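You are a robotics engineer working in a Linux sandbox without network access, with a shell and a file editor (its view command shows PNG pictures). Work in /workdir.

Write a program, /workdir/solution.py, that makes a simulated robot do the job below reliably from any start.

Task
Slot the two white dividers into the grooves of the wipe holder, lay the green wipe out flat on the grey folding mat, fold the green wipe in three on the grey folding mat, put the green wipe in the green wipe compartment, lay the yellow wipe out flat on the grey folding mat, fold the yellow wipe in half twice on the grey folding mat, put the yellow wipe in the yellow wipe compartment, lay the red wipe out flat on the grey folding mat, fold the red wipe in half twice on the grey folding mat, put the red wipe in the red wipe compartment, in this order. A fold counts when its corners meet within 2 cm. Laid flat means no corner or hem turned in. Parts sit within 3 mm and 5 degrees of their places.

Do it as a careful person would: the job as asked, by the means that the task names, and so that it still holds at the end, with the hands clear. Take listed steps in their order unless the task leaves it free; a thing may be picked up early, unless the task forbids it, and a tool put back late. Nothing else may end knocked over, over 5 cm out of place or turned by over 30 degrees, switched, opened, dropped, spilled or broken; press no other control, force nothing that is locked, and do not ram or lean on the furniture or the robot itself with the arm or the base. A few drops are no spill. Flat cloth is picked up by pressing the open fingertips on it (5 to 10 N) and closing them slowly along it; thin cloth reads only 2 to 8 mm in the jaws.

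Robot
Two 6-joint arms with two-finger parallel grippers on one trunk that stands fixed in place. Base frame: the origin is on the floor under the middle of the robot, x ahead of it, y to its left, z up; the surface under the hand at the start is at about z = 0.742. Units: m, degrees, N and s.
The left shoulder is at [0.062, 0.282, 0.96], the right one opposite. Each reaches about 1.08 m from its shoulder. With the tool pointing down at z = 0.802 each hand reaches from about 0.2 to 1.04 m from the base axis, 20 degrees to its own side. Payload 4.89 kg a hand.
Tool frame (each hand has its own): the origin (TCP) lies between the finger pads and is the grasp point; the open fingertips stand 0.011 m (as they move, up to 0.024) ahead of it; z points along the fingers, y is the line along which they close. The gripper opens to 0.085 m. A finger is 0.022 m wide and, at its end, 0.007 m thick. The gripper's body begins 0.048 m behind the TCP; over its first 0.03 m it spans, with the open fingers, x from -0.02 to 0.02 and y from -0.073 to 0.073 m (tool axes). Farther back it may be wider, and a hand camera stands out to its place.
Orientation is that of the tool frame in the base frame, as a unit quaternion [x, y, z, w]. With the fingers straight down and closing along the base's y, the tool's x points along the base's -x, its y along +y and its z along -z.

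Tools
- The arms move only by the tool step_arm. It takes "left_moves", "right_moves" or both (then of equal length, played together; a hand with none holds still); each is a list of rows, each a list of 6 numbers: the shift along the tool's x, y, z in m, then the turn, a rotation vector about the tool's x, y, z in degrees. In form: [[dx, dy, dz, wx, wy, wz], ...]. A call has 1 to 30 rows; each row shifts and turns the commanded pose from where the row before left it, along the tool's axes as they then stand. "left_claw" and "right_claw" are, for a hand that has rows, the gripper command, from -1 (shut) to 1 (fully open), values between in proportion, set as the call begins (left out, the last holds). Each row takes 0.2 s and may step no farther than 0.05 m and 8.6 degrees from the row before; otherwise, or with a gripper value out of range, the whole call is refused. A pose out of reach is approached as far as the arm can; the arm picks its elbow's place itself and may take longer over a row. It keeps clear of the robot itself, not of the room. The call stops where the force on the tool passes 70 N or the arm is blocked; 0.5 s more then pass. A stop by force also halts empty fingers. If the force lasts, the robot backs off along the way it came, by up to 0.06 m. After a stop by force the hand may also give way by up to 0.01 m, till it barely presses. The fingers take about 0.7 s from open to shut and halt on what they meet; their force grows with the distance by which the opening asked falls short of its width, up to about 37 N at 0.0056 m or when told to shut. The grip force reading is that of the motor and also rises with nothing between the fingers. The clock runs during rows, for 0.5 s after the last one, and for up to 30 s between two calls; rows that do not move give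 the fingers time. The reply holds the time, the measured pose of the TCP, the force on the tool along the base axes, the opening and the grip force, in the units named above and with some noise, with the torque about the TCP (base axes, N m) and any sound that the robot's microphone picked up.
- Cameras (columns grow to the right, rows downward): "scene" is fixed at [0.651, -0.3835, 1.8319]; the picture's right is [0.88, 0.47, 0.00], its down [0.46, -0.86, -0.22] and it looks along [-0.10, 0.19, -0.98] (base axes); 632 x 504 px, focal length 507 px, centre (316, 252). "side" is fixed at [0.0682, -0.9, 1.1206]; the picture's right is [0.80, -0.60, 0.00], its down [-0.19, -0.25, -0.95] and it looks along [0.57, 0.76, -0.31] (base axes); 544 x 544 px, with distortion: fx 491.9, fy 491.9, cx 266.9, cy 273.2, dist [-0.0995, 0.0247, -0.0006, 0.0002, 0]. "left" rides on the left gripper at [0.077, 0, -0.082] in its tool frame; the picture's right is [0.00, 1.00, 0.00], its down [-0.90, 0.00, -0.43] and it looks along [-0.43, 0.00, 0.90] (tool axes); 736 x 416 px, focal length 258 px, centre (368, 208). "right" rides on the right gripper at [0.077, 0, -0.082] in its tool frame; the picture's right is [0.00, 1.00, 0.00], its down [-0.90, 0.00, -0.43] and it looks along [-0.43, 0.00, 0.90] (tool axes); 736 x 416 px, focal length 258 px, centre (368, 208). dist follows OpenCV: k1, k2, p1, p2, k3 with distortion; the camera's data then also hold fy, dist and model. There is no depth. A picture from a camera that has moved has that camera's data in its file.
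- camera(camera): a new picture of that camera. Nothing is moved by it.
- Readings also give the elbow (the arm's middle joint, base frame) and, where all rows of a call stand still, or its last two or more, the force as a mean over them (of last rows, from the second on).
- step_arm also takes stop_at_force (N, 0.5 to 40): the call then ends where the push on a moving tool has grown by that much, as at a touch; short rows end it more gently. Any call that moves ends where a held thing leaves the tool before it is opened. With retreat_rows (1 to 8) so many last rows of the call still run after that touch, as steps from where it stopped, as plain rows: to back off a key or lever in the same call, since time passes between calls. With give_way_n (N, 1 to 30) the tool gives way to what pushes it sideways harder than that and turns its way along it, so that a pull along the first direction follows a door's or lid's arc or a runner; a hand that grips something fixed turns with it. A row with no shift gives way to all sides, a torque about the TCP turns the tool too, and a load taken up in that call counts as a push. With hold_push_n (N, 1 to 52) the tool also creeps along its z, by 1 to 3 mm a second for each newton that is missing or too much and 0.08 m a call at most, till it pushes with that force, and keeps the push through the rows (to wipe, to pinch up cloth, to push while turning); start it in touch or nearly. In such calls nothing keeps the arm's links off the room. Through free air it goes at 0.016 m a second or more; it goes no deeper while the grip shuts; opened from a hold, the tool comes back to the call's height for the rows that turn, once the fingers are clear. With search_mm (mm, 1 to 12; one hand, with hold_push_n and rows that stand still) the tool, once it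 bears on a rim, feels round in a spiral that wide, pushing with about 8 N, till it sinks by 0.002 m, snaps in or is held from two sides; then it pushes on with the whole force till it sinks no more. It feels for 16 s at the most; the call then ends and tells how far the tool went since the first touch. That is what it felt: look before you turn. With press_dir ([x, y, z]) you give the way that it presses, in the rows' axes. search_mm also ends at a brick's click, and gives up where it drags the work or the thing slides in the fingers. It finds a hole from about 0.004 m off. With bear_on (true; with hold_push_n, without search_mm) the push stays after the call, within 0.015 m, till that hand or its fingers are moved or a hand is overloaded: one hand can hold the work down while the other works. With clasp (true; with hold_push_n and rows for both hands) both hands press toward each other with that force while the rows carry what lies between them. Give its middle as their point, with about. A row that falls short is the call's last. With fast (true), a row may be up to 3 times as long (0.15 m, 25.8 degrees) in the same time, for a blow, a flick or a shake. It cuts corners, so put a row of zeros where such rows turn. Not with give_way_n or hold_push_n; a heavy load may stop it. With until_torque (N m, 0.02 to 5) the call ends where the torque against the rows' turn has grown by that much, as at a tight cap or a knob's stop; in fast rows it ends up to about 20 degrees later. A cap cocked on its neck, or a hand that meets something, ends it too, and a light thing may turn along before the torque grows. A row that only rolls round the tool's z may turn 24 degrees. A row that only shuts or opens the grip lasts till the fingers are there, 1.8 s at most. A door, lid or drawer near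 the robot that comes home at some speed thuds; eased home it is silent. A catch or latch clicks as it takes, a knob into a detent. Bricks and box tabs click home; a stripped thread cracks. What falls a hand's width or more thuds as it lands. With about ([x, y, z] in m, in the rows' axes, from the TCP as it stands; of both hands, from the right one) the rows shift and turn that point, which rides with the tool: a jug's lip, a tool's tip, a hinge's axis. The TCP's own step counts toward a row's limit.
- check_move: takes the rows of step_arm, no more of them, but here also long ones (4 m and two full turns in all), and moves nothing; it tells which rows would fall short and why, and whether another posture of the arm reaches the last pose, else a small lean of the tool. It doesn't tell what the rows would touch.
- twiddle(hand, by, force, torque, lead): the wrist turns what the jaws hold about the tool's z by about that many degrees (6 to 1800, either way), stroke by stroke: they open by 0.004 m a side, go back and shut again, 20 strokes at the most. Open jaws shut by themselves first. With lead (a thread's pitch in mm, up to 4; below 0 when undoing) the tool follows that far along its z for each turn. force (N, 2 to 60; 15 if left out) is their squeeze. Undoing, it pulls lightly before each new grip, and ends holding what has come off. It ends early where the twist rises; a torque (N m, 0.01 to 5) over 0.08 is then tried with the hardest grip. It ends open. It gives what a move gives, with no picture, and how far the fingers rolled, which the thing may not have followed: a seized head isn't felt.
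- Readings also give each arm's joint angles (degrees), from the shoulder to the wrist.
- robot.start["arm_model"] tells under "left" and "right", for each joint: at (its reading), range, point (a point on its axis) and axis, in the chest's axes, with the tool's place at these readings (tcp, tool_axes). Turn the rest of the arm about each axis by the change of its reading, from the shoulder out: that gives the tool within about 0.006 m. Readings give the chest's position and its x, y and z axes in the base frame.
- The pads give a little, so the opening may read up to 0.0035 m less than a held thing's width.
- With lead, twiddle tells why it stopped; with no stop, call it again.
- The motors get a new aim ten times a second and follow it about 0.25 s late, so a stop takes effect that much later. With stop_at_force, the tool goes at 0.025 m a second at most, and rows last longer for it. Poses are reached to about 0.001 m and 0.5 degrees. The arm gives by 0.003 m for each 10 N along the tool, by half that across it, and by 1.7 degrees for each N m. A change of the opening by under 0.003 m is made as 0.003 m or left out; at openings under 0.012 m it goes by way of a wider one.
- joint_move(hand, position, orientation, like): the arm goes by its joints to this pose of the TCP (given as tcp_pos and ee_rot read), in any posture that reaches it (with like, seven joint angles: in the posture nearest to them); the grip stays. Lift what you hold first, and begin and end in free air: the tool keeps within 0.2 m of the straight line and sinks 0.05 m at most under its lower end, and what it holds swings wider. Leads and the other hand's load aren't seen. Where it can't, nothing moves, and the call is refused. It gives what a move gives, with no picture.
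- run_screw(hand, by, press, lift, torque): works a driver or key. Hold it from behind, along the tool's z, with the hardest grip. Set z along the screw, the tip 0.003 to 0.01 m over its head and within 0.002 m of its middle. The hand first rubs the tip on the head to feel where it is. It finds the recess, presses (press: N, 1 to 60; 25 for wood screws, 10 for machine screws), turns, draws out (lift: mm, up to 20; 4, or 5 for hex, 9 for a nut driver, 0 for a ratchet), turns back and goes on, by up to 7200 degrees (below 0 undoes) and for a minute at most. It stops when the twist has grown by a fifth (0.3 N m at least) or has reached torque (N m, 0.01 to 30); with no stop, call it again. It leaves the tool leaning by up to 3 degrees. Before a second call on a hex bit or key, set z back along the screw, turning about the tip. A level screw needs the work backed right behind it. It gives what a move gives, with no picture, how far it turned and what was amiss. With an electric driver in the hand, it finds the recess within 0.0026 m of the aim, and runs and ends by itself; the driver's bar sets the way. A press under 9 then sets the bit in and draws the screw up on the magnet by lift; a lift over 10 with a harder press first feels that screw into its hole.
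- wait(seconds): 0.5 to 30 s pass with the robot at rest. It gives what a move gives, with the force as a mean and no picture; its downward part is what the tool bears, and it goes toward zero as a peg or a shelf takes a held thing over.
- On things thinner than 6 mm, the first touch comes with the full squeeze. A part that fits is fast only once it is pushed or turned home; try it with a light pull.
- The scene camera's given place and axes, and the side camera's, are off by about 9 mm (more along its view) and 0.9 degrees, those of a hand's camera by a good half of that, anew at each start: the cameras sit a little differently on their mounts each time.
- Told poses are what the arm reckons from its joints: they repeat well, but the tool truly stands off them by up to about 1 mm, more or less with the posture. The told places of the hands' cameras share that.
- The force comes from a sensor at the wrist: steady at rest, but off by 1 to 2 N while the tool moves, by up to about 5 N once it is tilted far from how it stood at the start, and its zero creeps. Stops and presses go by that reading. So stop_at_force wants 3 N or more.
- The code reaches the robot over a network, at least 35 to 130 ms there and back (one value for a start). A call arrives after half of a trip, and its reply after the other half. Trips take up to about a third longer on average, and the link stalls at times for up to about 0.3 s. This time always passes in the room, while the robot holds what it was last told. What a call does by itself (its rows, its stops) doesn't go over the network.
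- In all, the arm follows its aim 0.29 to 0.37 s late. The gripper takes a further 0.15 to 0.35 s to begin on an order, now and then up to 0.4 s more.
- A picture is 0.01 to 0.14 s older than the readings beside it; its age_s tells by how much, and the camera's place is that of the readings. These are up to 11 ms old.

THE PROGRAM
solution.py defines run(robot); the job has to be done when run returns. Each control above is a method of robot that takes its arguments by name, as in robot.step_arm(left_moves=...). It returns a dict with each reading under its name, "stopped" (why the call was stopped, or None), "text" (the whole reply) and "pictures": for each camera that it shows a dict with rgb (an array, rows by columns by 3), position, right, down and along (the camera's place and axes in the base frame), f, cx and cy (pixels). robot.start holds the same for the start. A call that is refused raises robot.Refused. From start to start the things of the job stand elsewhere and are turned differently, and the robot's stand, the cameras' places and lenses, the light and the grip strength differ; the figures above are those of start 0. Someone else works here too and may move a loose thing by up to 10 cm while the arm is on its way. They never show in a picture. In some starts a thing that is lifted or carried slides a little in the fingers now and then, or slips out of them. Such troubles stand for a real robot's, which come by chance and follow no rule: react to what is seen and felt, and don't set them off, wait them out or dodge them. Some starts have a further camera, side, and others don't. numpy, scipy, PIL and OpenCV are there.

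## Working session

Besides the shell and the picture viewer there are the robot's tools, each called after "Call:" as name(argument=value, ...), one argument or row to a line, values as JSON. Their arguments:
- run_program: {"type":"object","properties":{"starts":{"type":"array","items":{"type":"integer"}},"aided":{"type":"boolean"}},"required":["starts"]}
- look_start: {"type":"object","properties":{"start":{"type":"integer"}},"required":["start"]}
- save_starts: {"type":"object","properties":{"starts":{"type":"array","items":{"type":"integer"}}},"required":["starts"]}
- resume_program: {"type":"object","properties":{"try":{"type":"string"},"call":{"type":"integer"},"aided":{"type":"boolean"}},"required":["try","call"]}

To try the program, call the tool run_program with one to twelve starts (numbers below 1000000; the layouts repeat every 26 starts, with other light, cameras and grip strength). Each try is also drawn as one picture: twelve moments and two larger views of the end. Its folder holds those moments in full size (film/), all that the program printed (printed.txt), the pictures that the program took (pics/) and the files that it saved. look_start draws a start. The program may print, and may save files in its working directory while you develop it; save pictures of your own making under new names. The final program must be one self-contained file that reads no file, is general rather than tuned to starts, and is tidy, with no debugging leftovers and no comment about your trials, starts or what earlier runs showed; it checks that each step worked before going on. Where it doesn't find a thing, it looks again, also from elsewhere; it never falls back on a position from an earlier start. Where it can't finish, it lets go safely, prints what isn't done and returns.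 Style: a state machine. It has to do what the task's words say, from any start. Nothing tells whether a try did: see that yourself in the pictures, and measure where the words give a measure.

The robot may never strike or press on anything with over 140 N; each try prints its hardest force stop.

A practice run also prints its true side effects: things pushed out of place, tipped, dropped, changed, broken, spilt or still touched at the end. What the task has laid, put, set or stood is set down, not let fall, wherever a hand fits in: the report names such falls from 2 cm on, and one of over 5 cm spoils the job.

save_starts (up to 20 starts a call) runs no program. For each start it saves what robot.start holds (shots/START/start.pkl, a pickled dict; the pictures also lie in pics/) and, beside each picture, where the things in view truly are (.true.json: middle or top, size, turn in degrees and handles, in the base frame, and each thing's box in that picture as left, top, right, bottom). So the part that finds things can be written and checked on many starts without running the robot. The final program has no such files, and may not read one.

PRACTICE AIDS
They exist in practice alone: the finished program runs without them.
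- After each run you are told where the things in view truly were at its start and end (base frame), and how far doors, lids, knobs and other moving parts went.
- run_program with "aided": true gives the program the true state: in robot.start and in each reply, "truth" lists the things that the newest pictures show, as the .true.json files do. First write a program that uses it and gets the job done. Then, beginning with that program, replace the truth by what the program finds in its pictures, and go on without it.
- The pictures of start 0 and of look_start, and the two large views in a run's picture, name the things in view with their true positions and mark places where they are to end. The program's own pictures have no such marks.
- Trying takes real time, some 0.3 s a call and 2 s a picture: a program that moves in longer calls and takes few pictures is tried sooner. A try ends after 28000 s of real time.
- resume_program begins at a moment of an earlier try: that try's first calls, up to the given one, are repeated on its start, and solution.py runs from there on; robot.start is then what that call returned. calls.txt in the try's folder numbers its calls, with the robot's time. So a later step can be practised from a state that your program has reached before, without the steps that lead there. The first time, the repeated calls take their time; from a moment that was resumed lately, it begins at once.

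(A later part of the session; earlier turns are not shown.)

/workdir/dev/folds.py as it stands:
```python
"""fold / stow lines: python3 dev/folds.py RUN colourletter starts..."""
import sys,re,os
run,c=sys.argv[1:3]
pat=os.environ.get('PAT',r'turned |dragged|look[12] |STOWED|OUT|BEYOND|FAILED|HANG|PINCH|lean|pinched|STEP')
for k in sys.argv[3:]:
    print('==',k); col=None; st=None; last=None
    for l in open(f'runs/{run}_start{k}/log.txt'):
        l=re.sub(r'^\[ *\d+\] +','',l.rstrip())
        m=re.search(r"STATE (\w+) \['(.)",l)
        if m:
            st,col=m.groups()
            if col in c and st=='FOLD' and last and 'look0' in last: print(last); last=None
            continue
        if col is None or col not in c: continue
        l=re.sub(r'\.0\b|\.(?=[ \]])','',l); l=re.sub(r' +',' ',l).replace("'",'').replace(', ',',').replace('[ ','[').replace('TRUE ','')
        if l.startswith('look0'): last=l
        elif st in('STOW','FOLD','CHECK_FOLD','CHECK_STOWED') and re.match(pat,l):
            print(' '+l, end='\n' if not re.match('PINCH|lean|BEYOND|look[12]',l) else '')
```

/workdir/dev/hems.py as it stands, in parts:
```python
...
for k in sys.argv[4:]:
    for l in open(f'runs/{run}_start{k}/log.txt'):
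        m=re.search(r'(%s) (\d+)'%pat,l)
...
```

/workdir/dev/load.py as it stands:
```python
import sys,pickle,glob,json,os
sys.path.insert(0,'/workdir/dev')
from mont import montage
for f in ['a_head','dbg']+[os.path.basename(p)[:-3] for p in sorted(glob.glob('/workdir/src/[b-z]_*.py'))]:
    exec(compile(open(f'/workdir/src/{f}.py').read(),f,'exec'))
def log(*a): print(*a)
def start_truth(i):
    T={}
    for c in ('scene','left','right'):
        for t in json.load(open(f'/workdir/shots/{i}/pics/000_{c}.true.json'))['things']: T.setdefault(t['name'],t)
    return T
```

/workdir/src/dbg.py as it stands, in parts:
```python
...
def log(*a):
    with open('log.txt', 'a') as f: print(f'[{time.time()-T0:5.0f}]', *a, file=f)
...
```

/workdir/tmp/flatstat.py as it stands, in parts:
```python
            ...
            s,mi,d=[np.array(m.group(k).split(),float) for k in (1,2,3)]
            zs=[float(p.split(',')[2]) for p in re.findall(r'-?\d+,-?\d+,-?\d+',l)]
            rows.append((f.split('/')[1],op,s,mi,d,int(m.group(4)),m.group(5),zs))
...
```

Call:
run_program(
  starts=[41,35,27,23,5,24,49,40,9,15,1,14],
  aided=true,
)

```text
start 41: the program ran to its end; ended at 216 s after 115 calls; force stops 0; side effects: none; picture: runs/120_start41/film.png
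truly, at the start (base frame, m): white divider middle [0.801, -0.465, 0.78], turned -90.0 degrees; white divider middle [0.845, -0.465, 0.78], turned -90.0 degrees; green wipe middle [0.879, -0.055, 0.755], its own corners [[0.899, -0.02, 0.741], [0.836, 0.043, 0.754], [0.821, -0.149, 0.741], [0.955, -0.166, 0.743]], 35% lying open; grey folding mat top [0.588, -0.105, 0.741], turned -90.0 degrees; green wipe compartment top [0.694, -0.473, 0.744], turned -90.0 degrees; yellow wipe middle [0.502, 0.266, 0.754], its own corners [[0.509, 0.233, 0.741], [0.572, 0.181, 0.751], [0.485, 0.322, 0.751], [0.423, 0.372, 0.742]], 31% lying open; yellow wipe compartment top [0.532, -0.387, 0.744], turned -90.0 degrees; red wipe middle [0.824, 0.27, 0.757], its own corners [[0.802, 0.282, 0.741], [0.737, 0.228, 0.759], [0.847, 0.274, 0.764], [0.929, 0.318, 0.744]], 28% lying open; red wipe compartment top [0.532, -0.559, 0.744], turned -90.0 degrees
truly, at the end (base frame, m): white divider middle [0.801, -0.465, 0.78], turned -90.0 degrees; white divider middle [0.845, -0.465, 0.78], turned -90.0 degrees; green wipe middle [0.879, -0.055, 0.755], its own corners [[0.899, -0.02, 0.741], [0.836, 0.043, 0.754], [0.821, -0.149, 0.741], [0.955, -0.166, 0.743]], 35% lying open; grey folding mat top [0.588, -0.105, 0.741], turned -90.0 degrees; green wipe compartment top [0.694, -0.473, 0.744], turned -90.0 degrees; yellow wipe middle [0.502, 0.266, 0.754], its own corners [[0.509, 0.233, 0.741], [0.572, 0.181, 0.751], [0.485, 0.322, 0.751], [0.423, 0.372, 0.742]], 31% lying open; yellow wipe compartment top [0.532, -0.387, 0.744], turned -90.0 degrees; red wipe middle [0.52, -0.557, 0.749], its own corners [[0.449, -0.494, 0.749], [0.469, -0.495, 0.754], [0.454, -0.495, 0.76],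 [0.453, -0.498, 0.758]], 26% lying open; red wipe compartment top [0.532, -0.559, 0.744], turned -90.0 degrees
Done.

start 35: the program ran to its end; ended at 216 s after 131 calls; force stops 0; side effects: none; picture: runs/120_start35/film.png
truly, at the start (base frame, m): white divider middle [0.851, -0.315, 0.78], turned -90.0 degrees; white divider middle [0.895, -0.315, 0.78], turned -90.0 degrees; green wipe middle [0.945, 0.1, 0.756], its own corners [[0.969, 0.131, 0.741], [0.907, 0.194, 0.763], [0.848, 0.034, 0.741], [0.963, -0.002, 0.745]], 31% lying open; grey folding mat top [0.638, 0.045, 0.741], turned -90.0 degrees; green wipe compartment top [0.744, -0.323, 0.744], turned -90.0 degrees; yellow wipe middle [0.548, 0.394, 0.756], its own corners [[0.52, 0.358, 0.741], [0.583, 0.293, 0.75], [0.608, 0.481, 0.741], [0.471, 0.508, 0.744]], 36% lying open; yellow wipe compartment top [0.582, -0.237, 0.744], turned -90.0 degrees; red wipe middle [0.806, 0.421, 0.756], its own corners [[0.778, 0.449, 0.741], [0.701, 0.412, 0.753], [0.884, 0.385, 0.742], [0.916, 0.487, 0.746]], 35% lying open; red wipe compartment top [0.582, -0.409, 0.744], turned -90.0 degrees
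truly, at the end (base frame, m): white divider middle [0.851, -0.315, 0.78], turned -90.0 degrees; white divider middle [0.895, -0.315, 0.78], turned -90.0 degrees; green wipe middle [0.945, 0.1, 0.756], its own corners [[0.969, 0.131, 0.741], [0.907, 0.194, 0.763], [0.848, 0.034, 0.741], [0.963, -0.002, 0.745]], 31% lying open; grey folding mat top [0.638, 0.045, 0.741], turned -90.0 degrees; green wipe compartment top [0.744, -0.323, 0.744], turned -90.0 degrees; yellow wipe middle [0.548, 0.394, 0.756], its own corners [[0.52, 0.358, 0.741], [0.583, 0.293, 0.75], [0.608, 0.481, 0.741], [0.471, 0.508, 0.744]], 36% lying open; yellow wipe compartment top [0.582, -0.237, 0.744], turned -90.0 degrees; red wipe middle [0.575, -0.41, 0.749], its own corners [[0.508, -0.347, 0.748], [0.51, -0.344, 0.751], [0.503, -0.352, 0.755], [0.517, -0.355, 0.759]], 26% lying open; red wipe compartment top [0.582, -0.409, 0.744], turned -90.0 degrees
Done.

start 27: the program ran to its end; ended at 237 s after 142 calls; force stops 0; side effects: none; picture: runs/120_start27/film.png
truly, at the start (base frame, m): white divider middle [0.751, -0.365, 0.78], turned -90.0 degrees; white divider middle [0.795, -0.365, 0.78], turned -90.0 degrees; green wipe middle [0.838, 0.109, 0.756], its own corners [[0.867, 0.136, 0.741], [0.816, 0.206, 0.761], [0.777, 0.029, 0.741], [0.871, 0.016, 0.743]], 26% lying open; grey folding mat top [0.538, -0.005, 0.741], turned -90.0 degrees; green wipe compartment top [0.644, -0.373, 0.744], turned -90.0 degrees; yellow wipe middle [0.483, 0.299, 0.756], its own corners [[0.458, 0.273, 0.741], [0.521, 0.206, 0.758], [0.549, 0.387, 0.741], [0.451, 0.408, 0.742]], 30% lying open; yellow wipe compartment top [0.482, -0.287, 0.744], turned -90.0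 degrees; red wipe middle [0.72, 0.341, 0.755], its own corners [[0.682, 0.363, 0.741], [0.62, 0.293, 0.756], [0.81, 0.301, 0.741], [0.819, 0.417, 0.742]], 33% lying open; red wipe compartment top [0.482, -0.459, 0.744], turned -90.0 degrees
truly, at the end (base frame, m): white divider middle [0.751, -0.365, 0.78], turned -90.0 degrees; white divider middle [0.795, -0.365, 0.78], turned -90.0 degrees; green wipe middle [0.838, 0.11, 0.756], its own corners [[0.867, 0.136, 0.741], [0.816, 0.206, 0.761], [0.777, 0.029, 0.741], [0.871, 0.016, 0.743]], 26% lying open; grey folding mat top [0.538, -0.005, 0.741], turned -90.0 degrees; green wipe compartment top [0.644, -0.373, 0.744], turned -90.0 degrees; yellow wipe middle [0.483, 0.299, 0.756], its own corners [[0.458, 0.273, 0.741], [0.521, 0.206, 0.758], [0.549, 0.387, 0.741], [0.451, 0.408, 0.742]], 30% lying open; yellow wipe compartment top [0.482, -0.287, 0.744], turned -90.0 degrees; red wipe middle [0.496, -0.457, 0.75], its own corners [[0.443, -0.392, 0.77], [0.43, -0.397, 0.759], [0.44, -0.385, 0.752], [0.435, -0.391, 0.748]], 25% lying open; red wipe compartment top [0.482, -0.459, 0.744], turned -90.0 degrees
spread: the pinch did not catch the wipe
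Done.

start 23: the program ran to its end; ended at 180 s after 113 calls; force stops 0; side effects: none; picture: runs/120_start23/film.png
truly, at the start (base frame, m): white divider middle [0.751, -0.465, 0.78], turned -90.0 degrees; white divider middle [0.795, -0.465, 0.78], turned -90.0 degrees; green wipe middle [0.848, 0.019, 0.757], its own corners [[0.874, 0.054, 0.741], [0.816, 0.109, 0.757], [0.859, -0.016, 0.741], [0.899, -0.078, 0.743]], 25% lying open; grey folding mat top [0.538, -0.105, 0.741], turned -90.0 degrees; green wipe compartment top [0.644, -0.473, 0.744], turned -90.0 degrees; yellow wipe middle [0.479, 0.278, 0.757], its own corners [[0.471, 0.247, 0.741], [0.559, 0.216, 0.751], [0.514, 0.382, 0.741], [0.384, 0.355, 0.741]], 33% lying open; yellow wipe compartment top [0.482, -0.387, 0.744], turned -90.0 degrees; red wipe middle [0.72, 0.24, 0.755], its own corners [[0.682, 0.263, 0.741], [0.62, 0.193, 0.756], [0.81, 0.2, 0.741], [0.819, 0.316, 0.742]], 33% lying open; red wipe compartment top [0.482, -0.559, 0.744], turned -90.0 degrees
truly, at the end (base frame, m): white divider middle [0.751, -0.465, 0.78], turned -90.0 degrees; white divider middle [0.795, -0.465, 0.78], turned -90.0 degrees; green wipe middle [0.848, 0.019, 0.757], its own corners [[0.874, 0.054, 0.741], [0.816, 0.109, 0.757], [0.859, -0.016, 0.741], [0.899, -0.078, 0.743]], 25% lying open; grey folding mat top [0.538, -0.105, 0.741], turned -90.0 degrees; green wipe compartment top [0.644, -0.473, 0.744], turned -90.0 degrees; yellow wipe middle [0.479, 0.278, 0.757], its own corners [[0.471, 0.247, 0.741], [0.559, 0.216, 0.751], [0.514, 0.382, 0.741], [0.384, 0.355, 0.741]], 33% lying open; yellow wipe compartment top [0.482, -0.387, 0.744], turned -90.0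 degrees; red wipe middle [0.47, -0.563, 0.751], its own corners [[0.399, -0.504, 0.764], [0.4, -0.5, 0.748], [0.399, -0.501, 0.745], [0.433, -0.5, 0.765]], 26% lying open; red wipe compartment top [0.482, -0.559, 0.744], turned -90.0 degrees
Done.

start 5: the program ran to its end; ended at 181 s after 116 calls; force stops 0; side effects: none; picture: runs/120_start5/film.png
truly, at the start (base frame, m): white divider middle [0.801, -0.365, 0.78], turned -90.0 degrees; white divider middle [0.845, -0.365, 0.78], turned -90.0 degrees; green wipe middle [0.883, 0.09, 0.757], its own corners [[0.896, 0.126, 0.741], [0.83, 0.182, 0.761], [0.881, -0.026, 0.75], [0.893, 0.008, 0.741]], 28% lying open; grey folding mat top [0.588, -0.005, 0.741], turned -90.0 degrees; green wipe compartment top [0.694, -0.373, 0.744], turned -90.0 degrees; yellow wipe middle [0.545, 0.321, 0.755], its own corners [[0.543, 0.292, 0.741], [0.601, 0.228, 0.755], [0.515, 0.383, 0.743], [0.524, 0.403, 0.741]], 26% lying open; yellow wipe compartment top [0.532, -0.287, 0.744], turned -90.0 degrees; red wipe middle [0.814, 0.385, 0.754], its own corners [[0.773, 0.41, 0.741], [0.715, 0.346, 0.751], [0.909, 0.335, 0.741], [0.929, 0.454, 0.743]], 33% lying open; red wipe compartment top [0.532, -0.459, 0.744], turned -90.0 degrees
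truly, at the end (base frame, m): white divider middle [0.801, -0.365, 0.78], turned -90.0 degrees; white divider middle [0.845, -0.365, 0.78], turned -90.0 degrees; green wipe middle [0.883, 0.09, 0.757], its own corners [[0.896, 0.126, 0.741], [0.83, 0.182, 0.761], [0.881, -0.026, 0.75], [0.893, 0.008, 0.741]], 28% lying open; grey folding mat top [0.588, -0.005, 0.741], turned -90.0 degrees; green wipe compartment top [0.694, -0.373, 0.744], turned -90.0 degrees; yellow wipe middle [0.545, 0.321, 0.755], its own corners [[0.543, 0.292, 0.741], [0.601, 0.228, 0.755], [0.515, 0.383, 0.743], [0.524, 0.403, 0.741]], 26% lying open; yellow wipe compartment top [0.532, -0.287, 0.744], turned -90.0 degrees; red wipe middle [0.512, 0.009, 0.743], its own corners [[0.654, -0.048, 0.742], [0.644, -0.047, 0.76], [0.381, -0.053, 0.752], [0.378, -0.058, 0.745]], 51% lying open; red wipe compartment top [0.532, -0.459, 0.744], turned -90.0 degrees
take corner: the fingers did not catch the corner
Not done: the red wipe

start 24: the program ran to its end; ended at 255 s after 146 calls; force stops 0; side effects: none; picture: runs/120_start24/film.png
truly, at the start (base frame, m): white divider middle [0.801, -0.465, 0.78], turned -90.0 degrees; white divider middle [0.845, -0.465, 0.78], turned -90.0 degrees; green wipe middle [0.909, 0.005, 0.755], its own corners [[0.916, 0.046, 0.741], [0.874, 0.11, 0.754], [0.9, -0.082, 0.745], [0.988, -0.037, 0.743]], 29% lying open; grey folding mat top [0.588, -0.105, 0.741], turned -90.0 degrees; green wipe compartment top [0.694, -0.473, 0.744], turned -90.0 degrees; yellow wipe middle [0.526, 0.265, 0.755], its own corners [[0.499, 0.227, 0.741], [0.56, 0.16, 0.755], [0.589, 0.354, 0.741], [0.443, 0.379, 0.743]], 38% lying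 open; yellow wipe compartment top [0.532, -0.387, 0.744], turned -90.0 degrees; red wipe middle [0.77, 0.24, 0.755], its own corners [[0.732, 0.263, 0.741], [0.67, 0.193, 0.756], [0.86, 0.2, 0.741], [0.869, 0.316, 0.742]], 33% lying open; red wipe compartment top [0.532, -0.559, 0.744], turned -90.0 degrees
truly, at the end (base frame, m): white divider middle [0.801, -0.465, 0.78], turned -90.0 degrees; white divider middle [0.845, -0.465, 0.78], turned -90.0 degrees; green wipe middle [0.909, 0.005, 0.755], its own corners [[0.916, 0.046, 0.741], [0.874, 0.11, 0.754], [0.9, -0.082, 0.745], [0.988, -0.037, 0.743]], 29% lying open; grey folding mat top [0.588, -0.105, 0.741], turned -90.0 degrees; green wipe compartment top [0.694, -0.473, 0.744], turned -90.0 degrees; yellow wipe middle [0.526, 0.265, 0.755], its own corners [[0.499, 0.227, 0.741], [0.56, 0.16, 0.755], [0.589, 0.354, 0.741], [0.443, 0.379, 0.743]], 38% lying open; yellow wipe compartment top [0.532, -0.387, 0.744], turned -90.0 degrees; red wipe middle [0.523, -0.562, 0.75], its own corners [[0.451, -0.504, 0.749], [0.456, -0.5, 0.751], [0.449, -0.506, 0.758], [0.469, -0.502, 0.759]], 25% lying open; red wipe compartment top [0.532, -0.559, 0.744], turned -90.0 degrees
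spread: the pinch did not catch the wipe
Done.

start 49: the program ran to its end; ended at 159 s after 97 calls; force stops 0; side effects: none; picture: runs/120_start49/film.png
truly, at the start (base frame, m): white divider middle [0.751, -0.465, 0.78], turned -90.0 degrees; white divider middle [0.795, -0.465, 0.78], turned -90.0 degrees; green wipe middle [0.848, 0.02, 0.757], its own corners [[0.874, 0.055, 0.741], [0.815, 0.109, 0.757], [0.859, -0.016, 0.741], [0.899, -0.077, 0.743]], 25% lying open; grey folding mat top [0.538, -0.105, 0.741], turned -90.0 degrees; green wipe compartment top [0.644, -0.473, 0.744], turned -90.0 degrees; yellow wipe middle [0.479, 0.278, 0.757], its own corners [[0.471, 0.247, 0.741], [0.559, 0.216, 0.751], [0.514, 0.382, 0.741], [0.384, 0.355, 0.741]], 33% lying open; yellow wipe compartment top [0.482, -0.387, 0.744], turned -90.0 degrees; red wipe middle [0.72, 0.241, 0.755], its own corners [[0.682, 0.263, 0.741], [0.62, 0.193, 0.756], [0.81, 0.201, 0.741], [0.819, 0.317, 0.742]], 33% lying open; red wipe compartment top [0.482, -0.559, 0.744], turned -90.0 degrees
truly, at the end (base frame, m): white divider middle [0.751, -0.465, 0.78], turned -90.0 degrees; white divider middle [0.795, -0.465, 0.78], turned -90.0 degrees; green wipe middle [0.848, 0.02, 0.757], its own corners [[0.874, 0.055, 0.741], [0.815, 0.109, 0.757], [0.859, -0.016, 0.741], [0.899, -0.077, 0.743]], 25% lying open; grey folding mat top [0.538, -0.105, 0.741], turned -90.0 degrees; green wipe compartment top [0.644, -0.473, 0.744], turned -90.0 degrees; yellow wipe middle [0.479, 0.278, 0.757], its own corners [[0.471, 0.247, 0.741], [0.559, 0.216, 0.751], [0.514, 0.382, 0.741], [0.384, 0.355, 0.741]], 33% lying open; yellow wipe compartment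 top [0.482, -0.387, 0.744], turned -90.0 degrees; red wipe middle [0.477, -0.552, 0.75], its own corners [[0.423, -0.477, 0.75], [0.415, -0.489, 0.752], [0.416, -0.483, 0.757], [0.415, -0.487, 0.749]], 25% lying open; red wipe compartment top [0.482, -0.559, 0.744], turned -90.0 degrees
Done.

start 40: the program ran to its end; ended at 198 s after 116 calls; force stops 0; side effects: none; picture: runs/120_start40/film.png
truly, at the start (base frame, m): white divider middle [0.901, -0.465, 0.78], turned -90.0 degrees; white divider middle [0.945, -0.465, 0.78], turned -90.0 degrees; green wipe middle [0.985, -0.047, 0.755], its own corners [[1.002, -0.011, 0.741], [0.937, 0.05, 0.761], [0.932, -0.134, 0.741], [1.046, -0.156, 0.744]], 32% lying open; grey folding mat top [0.688, -0.105, 0.741], turned -90.0 degrees; green wipe compartment top [0.794, -0.473, 0.744], turned -90.0 degrees; yellow wipe middle [0.605, 0.198, 0.759], its own corners [[0.567, 0.157, 0.741], [0.629, 0.104, 0.762], [0.689, 0.259, 0.741], [0.578, 0.287, 0.743]], 27% lying open; yellow wipe compartment top [0.632, -0.387, 0.744], turned -90.0 degrees; red wipe middle [0.891, 0.246, 0.757], its own corners [[0.861, 0.263, 0.741], [0.792, 0.205, 0.75], [0.973, 0.229, 0.742], [0.987, 0.301, 0.741]], 34% lying open; red wipe compartment top [0.632, -0.559, 0.744], turned -90.0 degrees
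truly, at the end (base frame, m): white divider middle [0.901, -0.465, 0.78], turned -90.0 degrees; white divider middle [0.945, -0.465, 0.78], turned -90.0 degrees; green wipe middle [0.985, -0.047, 0.755], its own corners [[1.002, -0.011, 0.741], [0.937, 0.05, 0.761], [0.932, -0.134, 0.741], [1.046, -0.156, 0.744]], 32% lying open; grey folding mat top [0.688, -0.105, 0.741], turned -90.0 degrees; green wipe compartment top [0.794, -0.473, 0.744], turned -90.0 degrees; yellow wipe middle [0.605, 0.198, 0.759], its own corners [[0.567, 0.157, 0.741], [0.629, 0.104, 0.762], [0.689, 0.259, 0.741], [0.578, 0.287, 0.743]], 27% lying open; yellow wipe compartment top [0.632, -0.387, 0.744], turned -90.0 degrees; red wipe middle [0.628, -0.563, 0.751], its own corners [[0.557, -0.506, 0.745], [0.566, -0.506, 0.758], [0.557, -0.511, 0.759], [0.56, -0.508, 0.755]], 24% lying open; red wipe compartment top [0.632, -0.559, 0.744], turned -90.0 degrees
Done.

start 9: the program ran to its end; ended at 267 s after 148 calls; force stops 0; side effects: none; picture: runs/120_start9/film.png
truly, at the start (base frame, m): white divider middle [0.851, -0.315, 0.78], turned -90.0 degrees; white divider middle [0.895, -0.315, 0.78], turned -90.0 degrees; green wipe middle [0.945, 0.1, 0.756], its own corners [[0.969, 0.131, 0.741], [0.907, 0.194, 0.763], [0.848, 0.034, 0.741], [0.963, -0.002, 0.745]], 31% lying open; grey folding mat top [0.638, 0.045, 0.741], turned -90.0 degrees; green wipe compartment top [0.744, -0.323, 0.744], turned -90.0 degrees; yellow wipe middle [0.548, 0.394, 0.756], its own corners [[0.52, 0.358, 0.741], [0.583, 0.293, 0.75], [0.608, 0.481, 0.741], [0.471, 0.508, 0.744]], 36% lying open; yellow wipe compartment top [0.582, -0.237, 0.744], turned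 -90.0 degrees; red wipe middle [0.806, 0.421, 0.756], its own corners [[0.778, 0.449, 0.741], [0.701, 0.412, 0.753], [0.884, 0.385, 0.742], [0.916, 0.487, 0.746]], 35% lying open; red wipe compartment top [0.582, -0.409, 0.744], turned -90.0 degrees
truly, at the end (base frame, m): white divider middle [0.851, -0.315, 0.78], turned -90.0 degrees; white divider middle [0.895, -0.315, 0.78], turned -90.0 degrees; green wipe middle [0.945, 0.1, 0.756], its own corners [[0.969, 0.131, 0.741], [0.907, 0.194, 0.763], [0.848, 0.034, 0.741], [0.963, -0.002, 0.745]], 31% lying open; grey folding mat top [0.638, 0.045, 0.741], turned -90.0 degrees; green wipe compartment top [0.744, -0.323, 0.744], turned -90.0 degrees; yellow wipe middle [0.548, 0.394, 0.756], its own corners [[0.52, 0.358, 0.741], [0.583, 0.293, 0.75], [0.608, 0.481, 0.741], [0.471, 0.508, 0.744]], 36% lying open; yellow wipe compartment top [0.582, -0.237, 0.744], turned -90.0 degrees; red wipe middle [0.588, -0.4, 0.75], its own corners [[0.534, -0.327, 0.745], [0.521, -0.339, 0.745], [0.522, -0.336, 0.75], [0.531, -0.334, 0.746]], 25% lying open; red wipe compartment top [0.582, -0.409, 0.744], turned -90.0 degrees
Done.

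start 15: the program ran to its end; ended at 197 s after 114 calls; force stops 0; side effects: none; picture: runs/120_start15/film.png
truly, at the start (base frame, m): white divider middle [0.801, -0.465, 0.78], turned -90.0 degrees; white divider middle [0.845, -0.465, 0.78], turned -90.0 degrees; green wipe middle [0.879, -0.055, 0.755], its own corners [[0.899, -0.019, 0.741], [0.836, 0.044, 0.754], [0.821, -0.149, 0.741], [0.955, -0.166, 0.743]], 35% lying open; grey folding mat top [0.588, -0.105, 0.741], turned -90.0 degrees; green wipe compartment top [0.694, -0.473, 0.744], turned -90.0 degrees; yellow wipe middle [0.502, 0.266, 0.754], its own corners [[0.509, 0.233, 0.741], [0.572, 0.181, 0.751], [0.485, 0.322, 0.751], [0.422, 0.372, 0.742]], 31% lying open; yellow wipe compartment top [0.532, -0.387, 0.744], turned -90.0 degrees; red wipe middle [0.824, 0.271, 0.757], its own corners [[0.801, 0.282, 0.741], [0.737, 0.229, 0.759], [0.847, 0.274, 0.764], [0.929, 0.318, 0.744]], 28% lying open; red wipe compartment top [0.532, -0.559, 0.744], turned -90.0 degrees
truly, at the end (base frame, m): white divider middle [0.801, -0.465, 0.78], turned -90.0 degrees; white divider middle [0.845, -0.465, 0.78], turned -90.0 degrees; green wipe middle [0.879, -0.055, 0.755], its own corners [[0.899, -0.019, 0.741], [0.836, 0.044, 0.754], [0.821, -0.149, 0.741], [0.955, -0.166, 0.743]], 35% lying open; grey folding mat top [0.588, -0.105, 0.741], turned -90.0 degrees; green wipe compartment top [0.694, -0.473, 0.744], turned -90.0 degrees; yellow wipe middle [0.502, 0.266, 0.754], its own corners [[0.509, 0.233, 0.741], [0.572, 0.181, 0.751], [0.485, 0.322, 0.751], [0.422, 0.372, 0.742]], 31% lying open; yellow wipe compartment top [0.532, -0.387, 0.744], turned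 -90.0 degrees; red wipe middle [0.525, -0.558, 0.75], its own corners [[0.45, -0.499, 0.747], [0.472, -0.496, 0.75], [0.451, -0.506, 0.761], [0.453, -0.501, 0.757]], 25% lying open; red wipe compartment top [0.532, -0.559, 0.744], turned -90.0 degrees
Done.

start 1: the program ran to its end; ended at 173 s after 97 calls; force stops 0; side effects: none; picture: runs/120_start1/film.png
truly, at the start (base frame, m): white divider middle [0.751, -0.365, 0.78], turned -90.0 degrees; white divider middle [0.795, -0.365, 0.78], turned -90.0 degrees; green wipe middle [0.838, 0.109, 0.756], its own corners [[0.867, 0.136, 0.741], [0.816, 0.205, 0.761], [0.777, 0.029, 0.741], [0.871, 0.015, 0.743]], 26% lying open; grey folding mat top [0.538, -0.005, 0.741], turned -90.0 degrees; green wipe compartment top [0.644, -0.373, 0.744], turned -90.0 degrees; yellow wipe middle [0.483, 0.298, 0.756], its own corners [[0.459, 0.273, 0.741], [0.521, 0.205, 0.758], [0.55, 0.387, 0.741], [0.451, 0.408, 0.742]], 30% lying open; yellow wipe compartment top [0.482, -0.287, 0.744], turned -90.0 degrees; red wipe middle [0.72, 0.34, 0.755], its own corners [[0.682, 0.363, 0.741], [0.62, 0.293, 0.756], [0.81, 0.3, 0.741], [0.819, 0.416, 0.742]], 33% lying open; red wipe compartment top [0.482, -0.459, 0.744], turned -90.0 degrees
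truly, at the end (base frame, m): white divider middle [0.751, -0.365, 0.78], turned -90.0 degrees; white divider middle [0.795, -0.365, 0.78], turned -90.0 degrees; green wipe middle [0.838, 0.109, 0.756], its own corners [[0.867, 0.136, 0.741], [0.816, 0.205, 0.761], [0.777, 0.029, 0.741], [0.871, 0.015, 0.743]], 26% lying open; grey folding mat top [0.538, -0.005, 0.741], turned -90.0 degrees; green wipe compartment top [0.644, -0.373, 0.744], turned -90.0 degrees; yellow wipe middle [0.483, 0.298, 0.756], its own corners [[0.459, 0.273, 0.741], [0.521, 0.205, 0.758], [0.55, 0.387, 0.741], [0.451, 0.408, 0.742]], 30% lying open; yellow wipe compartment top [0.482, -0.287, 0.744], turned -90.0 degrees; red wipe middle [0.471, -0.452, 0.751], its own corners [[0.411, -0.385, 0.751], [0.4, -0.393, 0.755], [0.419, -0.376, 0.746], [0.413, -0.395, 0.754]], 27% lying open; red wipe compartment top [0.482, -0.459, 0.744], turned -90.0 degrees
Done.

start 14: the program ran to its end; ended at 240 s after 138 calls; force stops 0; side effects: none; picture: runs/120_start14/film.png
truly, at the start (base frame, m): white divider middle [0.901, -0.465, 0.78], turned -90.0 degrees; white divider middle [0.945, -0.465, 0.78], turned -90.0 degrees; green wipe middle [0.985, -0.047, 0.755], its own corners [[1.002, -0.011, 0.741], [0.937, 0.05, 0.761], [0.932, -0.134, 0.741], [1.046, -0.155, 0.744]], 32% lying open; grey folding mat top [0.688, -0.105, 0.741], turned -90.0 degrees; green wipe compartment top [0.794, -0.473, 0.744], turned -90.0 degrees; yellow wipe middle [0.605, 0.198, 0.759], its own corners [[0.567, 0.158, 0.741], [0.629, 0.104, 0.762], [0.689, 0.259, 0.741], [0.578, 0.287, 0.743]], 27% lying open; yellow wipe compartment top [0.632, -0.387, 0.744], turned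 -90.0 degrees; red wipe middle [0.891, 0.246, 0.757], its own corners [[0.861, 0.263, 0.741], [0.792, 0.205, 0.75], [0.973, 0.23, 0.742], [0.987, 0.302, 0.741]], 34% lying open; red wipe compartment top [0.632, -0.559, 0.744], turned -90.0 degrees
truly, at the end (base frame, m): white divider middle [0.901, -0.465, 0.78], turned -90.0 degrees; white divider middle [0.945, -0.465, 0.78], turned -90.0 degrees; green wipe middle [0.985, -0.047, 0.755], its own corners [[1.002, -0.011, 0.741], [0.937, 0.05, 0.761], [0.932, -0.134, 0.741], [1.046, -0.155, 0.744]], 32% lying open; grey folding mat top [0.688, -0.105, 0.741], turned -90.0 degrees; green wipe compartment top [0.794, -0.473, 0.744], turned -90.0 degrees; yellow wipe middle [0.605, 0.198, 0.759], its own corners [[0.567, 0.158, 0.741], [0.629, 0.104, 0.762], [0.689, 0.259, 0.741], [0.578, 0.287, 0.743]], 27% lying open; yellow wipe compartment top [0.632, -0.387, 0.744], turned -90.0 degrees; red wipe middle [0.635, -0.559, 0.75], its own corners [[0.579, -0.498, 0.762], [0.566, -0.506, 0.762], [0.568, -0.5, 0.745], [0.563, -0.503, 0.745]], 25% lying open; red wipe compartment top [0.632, -0.559, 0.744], turned -90.0 degrees
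Done.
```

```bash
cd /workdir; PAT='look[12] |STOWED|FAILED|PINCH|OVER|placed|lean' python3 dev/folds.py 120 gyr 41 35 27 23 5 24 49 40 9 15 1 14 | cut -c1-260
```

```text
== 41
look0 r 0.96 137,132,1 -114,156,1 -145,-117,1 128,-128,10
 PINCH [(l,R,0,0.0027),(r,R,0,0.0025)] lean 45 look1 r 0.5 55,-2,7 -213,-3,-16 -216,-4,-18 48,2,16 max2d 8 3d 12 look2 r 0.26 56,-2,1 63,1,12 72,2,12 57,-1,8 max2d 16 3d 20 PINCH [(r,4,0,0.0105)] STOWED r 0.26 -140,-389,8 -120,-390,13 -135,-390,19 -136,-393,17
== 35
look0 r 0.96 141,146,4 136,-120,8 -141,-119,3 -133,152,8
 PINCH [(l,R,0,0.0024),(r,R,0,0.0028)] lean 30 look1 r 0.49 56,-94,6 56,-96,15 -216,-93,-7 -194,-76,-13 max2d 28 3d 28 look1 r 0.49 56,-94,6 56,-96,15 -216,-91,-2 -211,-81,-14 max2d 11 3d 16 look2 r 0.26 57,-95,6 61,-96,8 73,-91,10 67,-86,19 max2d 16 3d 19 PIN
== 27
look0 r 0.99 -135,158,12 -144,-111,1 128,-127,12 136,147,6
 PINCH [(l,R,0,0.0027),(r,R,0,0.0027)] lean 45 look1 r 0.5 -207,-52,-20 -212,-49,-7 60,-53,16 60,-54,4 max2d 6 3d 14 look2 r 0.26 64,-50,22 74,-45,10 64,-53,5 60,-54,2 max2d 17 3d 21 PINCH [(r,4,0,0.0072)] STOWED r 0.25 -94,-386,29 -107,-391,18 -97,-379,11 -10
== 23
look0 r 0.98 -128,-135,1 146,-121,5 138,150,11 -126,137,18
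 PINCH [(l,R,0,0.0025),(r,R,0,0.0029)] lean 45 look1 r 0.5 -213,-2,-10 58,-2,9 65,-1,1 -196,-1,-17 max2d 17 3d 18 look2 r 0.26 79,7,5 64,-1,3 65,-1,1 52,2,25 max2d 27 3d 34 PINCH [(r,4,0,0.0097)] STOWED r 0.26 -138,-398,23 -137,-394,7 -138,-395,4 -104,-394,24 
== 5
look0 r 0.98 126,151,13 134,-127,13 -133,-135,11 -140,139,6
 PINCH [(l,R,0,0.0027),(r,R,0,0.0061)] lean 45 look1 r 0.51 67,-44,1 57,-43,19 -209,-54,14 -209,-54,3 max2d 10 3d 21 look1 r 0.51 67,-44,1 57,-43,19 -205,-50,15 -207,-53,9 max2d 10 3d 21 look1 r 0.51 67,-44,1 57,-43,19 -206,-51,13 -209,-54,7 max2d 10 3d 21== 2
look0 r 0.97 129,152,9 153,-116,9 -119,-141,1 -138,135,5
 PINCH [(l,R,0,0.0028),(r,R,0,0.0024)] lean 45 look1 r 0.51 62,3,9 55,1,17 -215,-6,-3 -208,-4,-12 max2d 7 3d 12 look2 r 0.26 61,1,2 63,-1,3 73,3,7 68,2,14 max2d 12 3d 14 PINCH [(r,4,0,0.0088)] STOWED r 0.25 -137,-398,8 -132,-394,10 -139,-400,17 -119,-396,18 ma
== 49
look0 r 0.96 124,-126,10 -145,-130,5 -155,146,1 115,128,19
 PINCH [(l,R,0,0.0028),(r,R,0,0.0044)] lean 45 look1 r 0.51 61,-4,10 -215,-3,-1 -217,-4,-13 58,-4,6 max2d 3 3d 12 look2 r 0.25 65,-3,7 66,1,8 66,-4,13 59,-4,4 max2d 9 3d 11 PINCH [(r,4,0,0.0072)] STOWED r 0.25 -116,-373,9 -124,-385,11 -123,-379,16 -124,-383,8 
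== 40
look0 r 0.98 136,143,12 -136,149,8 -143,-126,1 126,-129,12
 PINCH [(l,R,0,0.0025),(r,R,0,0.0025)] lean 30 look1 r 0.5 59,-4,1 -212,-4,-14 -212,-3,-12 49,-3,20 max2d 10 3d 21 look2 r 0.26 60,-3,1 57,-3,15 59,-2,14 59,-2,12 max2d 3 3d 14 PINCH [(r,4,0,0.0105)] STOWED r 0.24 -133,-403,4 -124,-403,17 -133,-408,18 -130,-40
== 9
look0 r 0.98 154,-121,1 -120,-128,6 -128,144,4 145,140,1
 PINCH [(l,R,0,0.0032),(r,R,0,0.0024)] lean 30 look1 r 0.5 59,-96,4 -219,-90,-3 -219,-84,-15 54,-94,3 max2d 6 3d 13 look2 r 0.27 60,-94,2 67,-84,7 63,-88,12 54,-94,2 max2d 16 3d 17 PINCH [(r,4,0,0.0068)] STOWED r 0.25 -104,-373,4 -117,-385,4 -116,-382,9 -107,-
== 15
look0 r 0.98 131,148,3 -144,145,1 -140,-132,1 131,-126,15
 PINCH [(l,R,0,0.0024),(r,R,0,0.0024)] lean 45 look1 r 0.51 61,-6,3 -215,-4,-9 -214,-6,-7 53,-4,22 max2d 8 3d 21 look2 r 0.26 61,-6,1 67,-4,12 71,-1,14 69,-4,11 max2d 11 3d 17 PINCH [(r,4,0,0.0091)] STOWED r 0.25 -139,-395,6 -117,-392,9 -138,-402,20 -136,-397,
== 1
look0 r 1 -133,-134,2 141,-116,11 129,149,9 -144,145,1
 PINCH [(l,R,0,0.0029),(r,R,0,0.0025)] lean 45 look1 r 0.52 -214,-55,-6 60,-51,15 63,-53,4 -212,-55,-8 max2d 4 3d 12 look2 r 0.27 77,-51,8 80,-53,9 63,-53,1 71,-57,10 max2d 17 3d 19 PINCH [(r,4,0,0.0036)] STOWED r 0.27 -127,-380,10 -138,-388,14 -119,-371,5 -12
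== 14
look0 r 0.99 -134,159,8 -147,-118,1 129,-122,1 136,146,13
 PINCH [(l,R,0,0.0024),(r,R,0,0.0027)] lean 35 look1 r 0.5 -202,0,-23 -208,-3,-19 57,-4,5 59,-4,2 max2d 7 3d 8 look2 r 0.26 58,-3,23 64,-2,18 57,-4,4 59,-5,1 max2d 7 3d 22 PINCH [(r,4,0,0.0092)] STOWED r 0.25 -110,-393,21 -123,-401,21 -121,-395,4 -126,-398,4 m
```

```bash
cd /workdir && cat > dev/sq.py <<'EOF'
"""compact fold report: python3 dev/sq.py RUN starts...  (corner offsets relative to their mean)"""
import sys,re,numpy as np
run=sys.argv[1]
def corners(l): return np.array([[float(v) for v in p.split(',')] for p in re.findall(r'-?\d+,-?\d+,-?\d+',l)])
def spread(c):
    d=c[:,None]-c[None]; return '%d/%d'%(np.linalg.norm(d[...,:2],axis=-1).max(),np.linalg.norm(d,axis=-1).max())
import os
V=os.environ.get('V')
for k in sys.argv[2:]:
    out=[]; order=None
    for l in open(f'runs/{run}_start{k}/log.txt'):
        m=re.search(r'TRUE (look1|placed|look2|laid|STOWED) ([yr])',l)
        if m:
            c=corners(l); tag=m.group(1)
            if tag=='look1':
                order=np.argsort(c[:,0]); order=np.r_[sorted(order[2:],key=lambda i:c[i,2]),sorted(order[:2],key=lambda i:c[i,2])]
                out.append('\n  %s z%d,%d'%(m.group(2),c[order[2],2],c[order[3],2]))
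            elif order is not None and (V or tag in('look2','STOWED')):
                c=c[order]; r=c-[*c[:2,:2].mean(0),0]
                out.append(f'{tag[:2]} {spread(c)} ['+' '.join('%d,%d,%d'%tuple(p) for p in r)+']')
        m=re.search(r'PINCH face (\S+)',l)
        if m: out.append('f%.1f'%(1000*float(m.group(1))))
        m=re.search(r"PINCH \[\('r', 4, -?\d+, (\S+)\)",l)
        if m: out.append('n%.1f'%(1000*float(m.group(1))))
        m=re.search(r'OVER (\d+)',l)
        if m: out.append('o'+m.group(1))
        m=re.search(r'FAILED (.*)',l)
        if m and 'pinch did not' not in l: out.append('FAIL:'+m.group(1)[:30])
    print(k,' '.join(out).replace('\n  ','',1))
EOF
V=1 python3 dev/sq.py 120 41 35 27 23 5 24 49 40 9 15 1 14 | sed 's/la [^]]*]//'
```

```text
41 r z-18,-16 o18 f2.5 pl 10/26 [-1,0,1 1,0,4 8,5,25 4,5,23] lo 16/19 [0,0,1 0,0,8 15,3,12 6,2,12] n10.5  ST 20/20 [-2,2,8 2,-2,17 3,1,19 18,1,13]
35 r z-13,-7 o21 f1.6 
  r z-14,-2 o21 f2.4 pl 12/30 [-2,0,1 2,0,4 2,10,28 4,11,29] lo 16/18 [-2,0,6 2,0,8 8,9,19 14,4,10] n9.2  ST 14/16 [-1,-1,7 1,1,10 8,-9,18 -6,-6,14]
27 r z-20,-7 o22 f2.4 pl 8/24 [-1,0,5 1,0,7 4,6,28 3,7,26] lo 16/20 [-2,0,2 2,0,5 2,3,22 12,8,10] n7.2  ST 15/23 [-2,-3,7 2,3,11 5,-4,29 -7,-9,18]
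23 r z-17,-10 o22 f2.5 pl 12/30 [0,0,1 0,0,3 -6,2,19 4,8,30] lo 27/33 [0,0,1 0,0,3 -12,3,25 14,8,5] n9.7  ST 34/39 [0,0,4 0,0,7 33,0,24 0,-3,23]
5 r z3,14 o20 f0.0 
  r z9,15 o19 f0.0 
  r z7,13 o20 f0.0 FAIL:the fingers did not catch the 
24 r z-12,-3 o19 f2.4 pl 7/25 [-1,0,1 1,0,2 3,4,25 4,5,25] lo 12/13 [-1,1,2 1,-1,3 6,2,14 11,3,7] n8.8  ST 20/20 [-2,-2,8 2,2,10 15,0,18 -4,-4,17]
49 r z-13,-1 o20 f2.4 pl 6/19 [-2,0,2 2,0,4 3,2,21 -2,5,16] lo 8/11 [-3,0,4 3,0,7 4,0,13 4,4,8] n7.2  ST 14/14 [-4,-5,8 4,5,9 -3,-1,16 -4,-7,11]
40 r z-14,-12 o30 f2.5 pl 14/27 [2,0,1 -2,0,13 -12,2,25 -11,4,25] lo 3/14 [0,0,1 0,0,12 -2,0,15 0,0,14] n10.5  ST 10/15 [-1,1,4 1,-1,14 7,1,17 -1,-4,18]
9 r z-15,-3 o29 f2.4 pl 21/40 [-3,1,1 3,-1,2 -5,19,36 -6,18,34] lo 16/17 [-3,0,2 3,0,2 6,6,12 10,10,7] n6.8  ST 17/17 [-1,-3,5 1,3,4 -10,-5,9 -11,-8,4]
15 r z-9,-7 o27 f2.4 pl 7/24 [0,0,1 0,0,9 -5,4,24 -4,5,24] lo 11/17 [-4,-1,1 4,1,11 2,1,12 6,4,14] n9.1  ST 23/25 [-1,1,6 1,-1,16 20,4,9 0,-6,20]
1 r z-8,-6 o24 f2.5 pl 9/20 [0,0,2 0,0,8 -6,2,21 -9,3,17] lo 17/18 [-8,0,1 8,0,9 0,-4,10 5,2,8] n3.6  ST 25/27 [9,8,5 -9,-8,14 3,-10,13 1,0,10]
14 r z-23,-19 o27 f2.4 pl 8/30 [0,0,1 0,0,3 -7,3,29 -6,4,30] lo 7/22 [1,0,1 -1,0,4 0,1,23 6,2,18] n9.2  ST 16/23 [-2,-1,4 2,1,4 13,3,21 0,-4,21]
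```

```bash
cd /workdir && N=1 python3 dev/pick.py 120 'STOWED [yr]' 0.095 6 1.3 41 35 27 23 24 49 40 9 15 1 14 && cp tmp/v.png tmp/v2.png && N=1 python3 dev/pick.py 120 'look2 [yr]' 0.095 6 1.3 41 35 27 23 24 49 40 9 15 1 14 && python3 -c "
import cv2,numpy as np
a,b=cv2.imread('tmp/v.png'),cv2.imread('tmp/v2.png'); cv2.imwrite('tmp/v.png',np.vstack([a,b]))"
```

```text
(no output)
```

View /workdir/tmp/v.png

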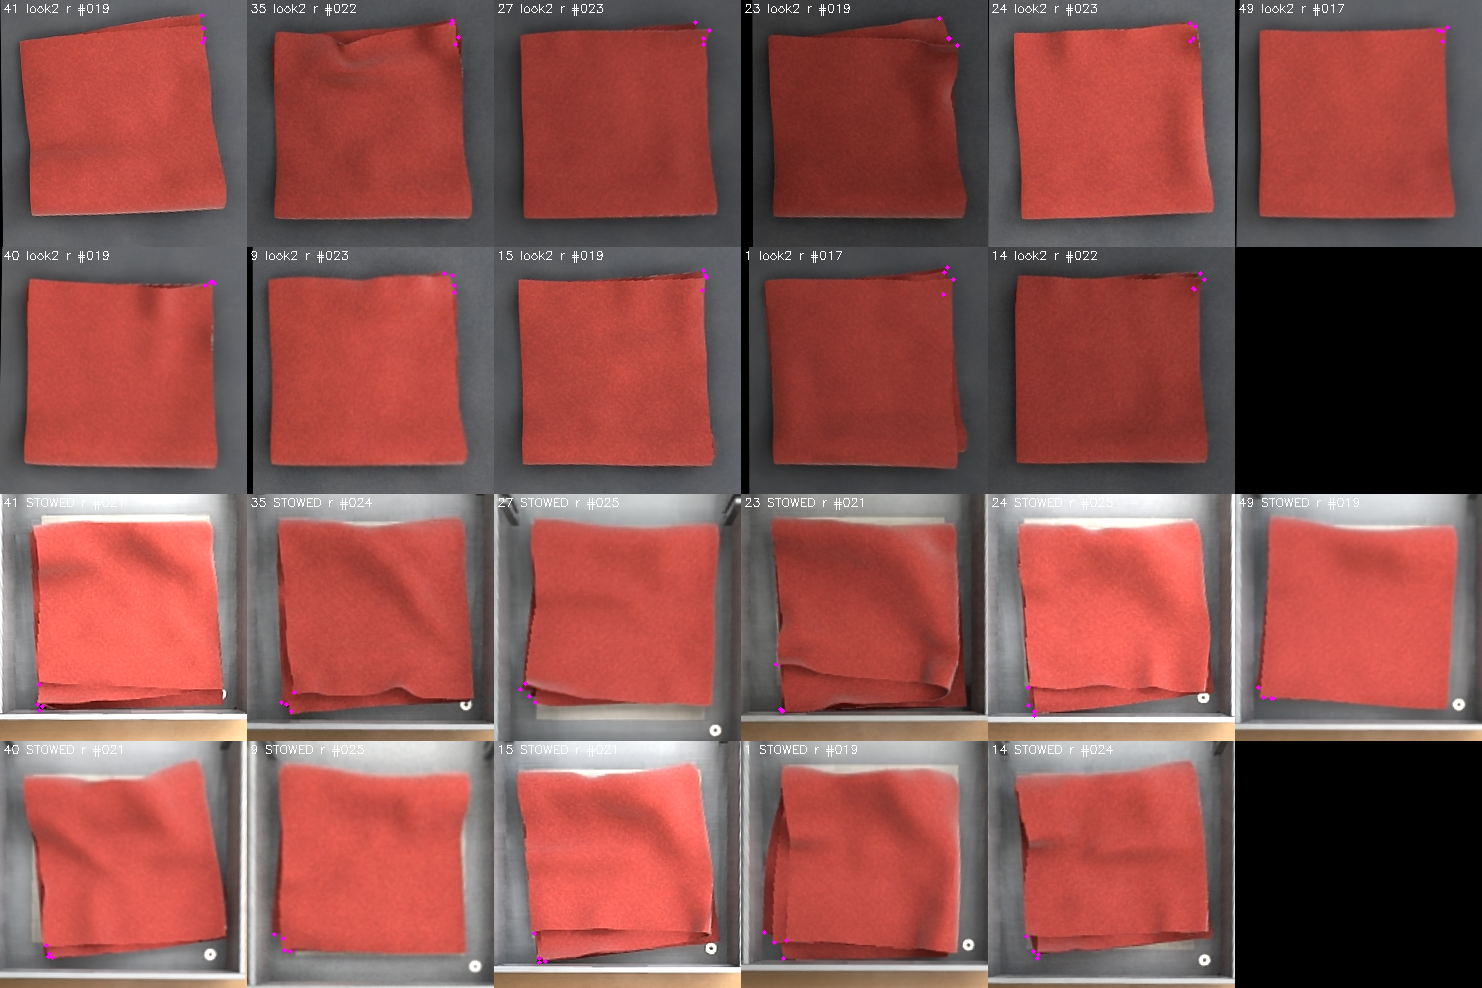

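```bash
cd /workdir && cat > dev/ph.py <<'EOF'
"""stow phases: python3 dev/ph.py RUN starts"""
import sys,re,numpy as np
run=sys.argv[1]
def corners(l): return np.array([[float(v) for v in p.split(',')] for p in re.findall(r'-?\d+,-?\d+,-?\d+',l)])
for k in sys.argv[2:]:
    out=[]; st=None
    for l in open(f'runs/{run}_start{k}/log.txt'):
        m=re.search(r'STATE (\w+)',l)
        if m: st=m.group(1)
        if 'TRUE look1' in l:
            c=corners(l); order=np.argsort(c[:,0]); order=np.r_[sorted(order[2:],key=lambda i:c[i,2]),sorted(order[:2],key=lambda i:c[i,2])]
        f=lambda v:' '.join('%3d'%x for x in v[1:]-v[0])
        if 'TRUE look2' in l: c=corners(l)[order]; out=['mat '+f(c[:,0])]
        if st in('STOW','CHECK_STOWED'):
            if 'TRUE pinched' in l: c=corners(l)[order]; out.append('pin '+f(c[:,0]))
            if 'PINCH' in l: out.append(re.search(r'(0\.\d+)\)',l).group(1))
            if 'HANG' in l: c=corners(l)[order]; out.append(l.split()[-5]+' hang '+f(np.linalg.norm(c,axis=1))+' x '+f(c[:,0]))
            if 'TRUE laid' in l: c=corners(l)[order]; out.append('laid '+f(-c[:,0]))
            if 'TRUE STOWED' in l: c=corners(l)[order]; out.append('end '+f(-c[:,0]))
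    print('%3s'%k,' | '.join(out))
EOF
python3 dev/ph.py 120 41 27 49 9 1 35 23 24 40 15 14
```

```text
 41 mat   1  16   7 | 0.0105 | pin   0  15   5 | 0.0035 hang  -2  -2 -23 x  -9  -8 -21 | laid  -4  -5 -20 | end  -4  -5 -20
 27 mat   4   4  14 | 0.0072 | pin   4   0  10 | 0.0064 hang  -5  -5  -3 x -20 -39 -23 | laid  -5  -5   6 | end  -5  -8   5
 49 mat   6   7   7 | 0.0072 | pin   3   4   4 | 0.0064 hang  -1  -3  -1 x -26 -42 -28 | laid  -8   0   0 | end  -8  -1   0
  9 mat   6   9  13 | 0.0068 | pin   6   6  11 | 0.0060 hang  -1  -4   0 x -11 -28 -19 | laid  -4   7  10 | end  -3   9  10
  1 mat  17   8  14 | 0.0036 | pin  16   1   9 | 0.0036 hang   0 -11  -3 x  -5 -12  -7 | laid  18   5   7 | end  19   6   8
 35 mat   4  10  16 | 0.0092 | pin   5   7  17 | 0.0052 hang  -3 -18  -1 x -13 -26 -18 | laid  -3 -10   5 | end  -2  -9   5
 23 mat  -1 -13  14 | 0.0097 | pin   0 -11  15 | 0.0051 hang  -1 -18   1 x -15 -42 -22 | laid  -1 -17   0 | end  -1 -34   0
 24 mat   2   7  12 | 0.0088 | pin   3   3  13 | 0.0048 hang  -4 -17   0 x  -5 -15 -12 | laid  -6 -18   2 | end  -5 -18   2
 40 mat  -1  -3  -1 | 0.0105 | pin  -2  -5  -2 | 0.0053 hang  -7 -15  -4 x -32 -46 -46 | laid  -4 -12   0 | end  -3  -9   0
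 15 mat   8   6  10 | 0.0091 | pin   8   3   9 | 0.0048 hang  -5 -14  -4 x -18 -26 -21 | laid  -3 -13   0 | end  -3 -22  -1
 14 mat  -2  -1   5 | 0.0092 | pin   1  -4   8 | 0.0049 hang  -5 -17  -3 x  -9 -41 -25 | laid  -5 -19  -3 | end  -5 -16  -3
```

```bash
cd /workdir && grep -A22 -m1 'TRUE look1' runs/120_start5/log.txt | cut -c9-175 | sed 's/, real [0-9.]*//'; N=1 python3 dev/pick.py 120 'look1 [yr]' 0.17 4 1.0 5 35 23 40
```

```text
TRUE look1 r 0.51 67,-44,1 57,-43,19 -209,-54,14 -209,-54,3 max2d 10 3d 21
OUT [[-212, -62], [66, -50], [58, 86], [-219, 79]]
SIZE 1 [[-1.0, -2.0], [2.0, -3.0]] miss [12.  6.  5. -2.] dent [1. 2. 1. 3.]
STATE TAKE_CORNER ['red'] 128
OVER 20 22 276 279
  t=129.9 (1.8s) r [0.3908, -0.0475, 0.8098] e1 F[-0.8, 0.3, -0.8] o0.0853 {'fast': True}  
look 18 right
moved? 326 0
  t=131.0 (1.1s) r [0.3912, -0.0475, 0.7673] e1 F[-1.4, 0.1, -1.1] o0.0853   
  t=132.3 (1.3s) r [0.4061, -0.047, 0.7462] e14 F[-1.2, -0.5, -1.2] o0.0853   ["right hand out of reach, approached as far as the arm can: row 3 (row 3: the 
  t=134.6 (2.3s) r [0.4186, -0.0457, 0.7933] e1 F[-0.8, 0.0, -1.4] o0.0853   
  t=135.8 (1.2s) r [0.3994, -0.0471, 0.7878] e0 F[-0.3, 0.0, -1.0] o0.05   
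  t=137.1 (1.3s) r [0.388, -0.0474, 0.7804] e0 F[-0.2, 0.2, -1.0] o0.0239   
  t=138.9 (1.8s) r [0.388, -0.0475, 0.7805] e0 F[-0.2, -0.1, -1.6] o0.0   
PINCH face 0.0 0.0027
TRUE pinched r 0.49 67,-44,1 57,-43,19 -165,-38,25 -173,-45,22 max2d 11 3d 21
  t=140.2 (1.3s) r [0.3943, -0.0472, 0.7847] e1 F[-0.4, -0.3, -1.5] o0.0399   
  t=142.7 (2.5s) r [0.3554, -0.0485, 0.831] e0 F[-0.1, -0.2, -1.8] o0.0399   
STATE CHECK_FOLD ['red'] 143
  t=143.6 (0.9s) r [0.3546, -0.0487, 0.8601] e1 F[-0.7, 0.0, -1.7] o0.0399 {'fast': True}  
  t=145.2 (1.6s) r [0.5064, 0.0135, 0.9595] e2 F[0.0, -0.3, 0.1] o0.0853 {'fast': True}  
look 19 right
TRUE look1 r 0.51 67,-44,1 57,-43,19 -205,-50,15 -207,-53,9 max2d 10 3d 21
```

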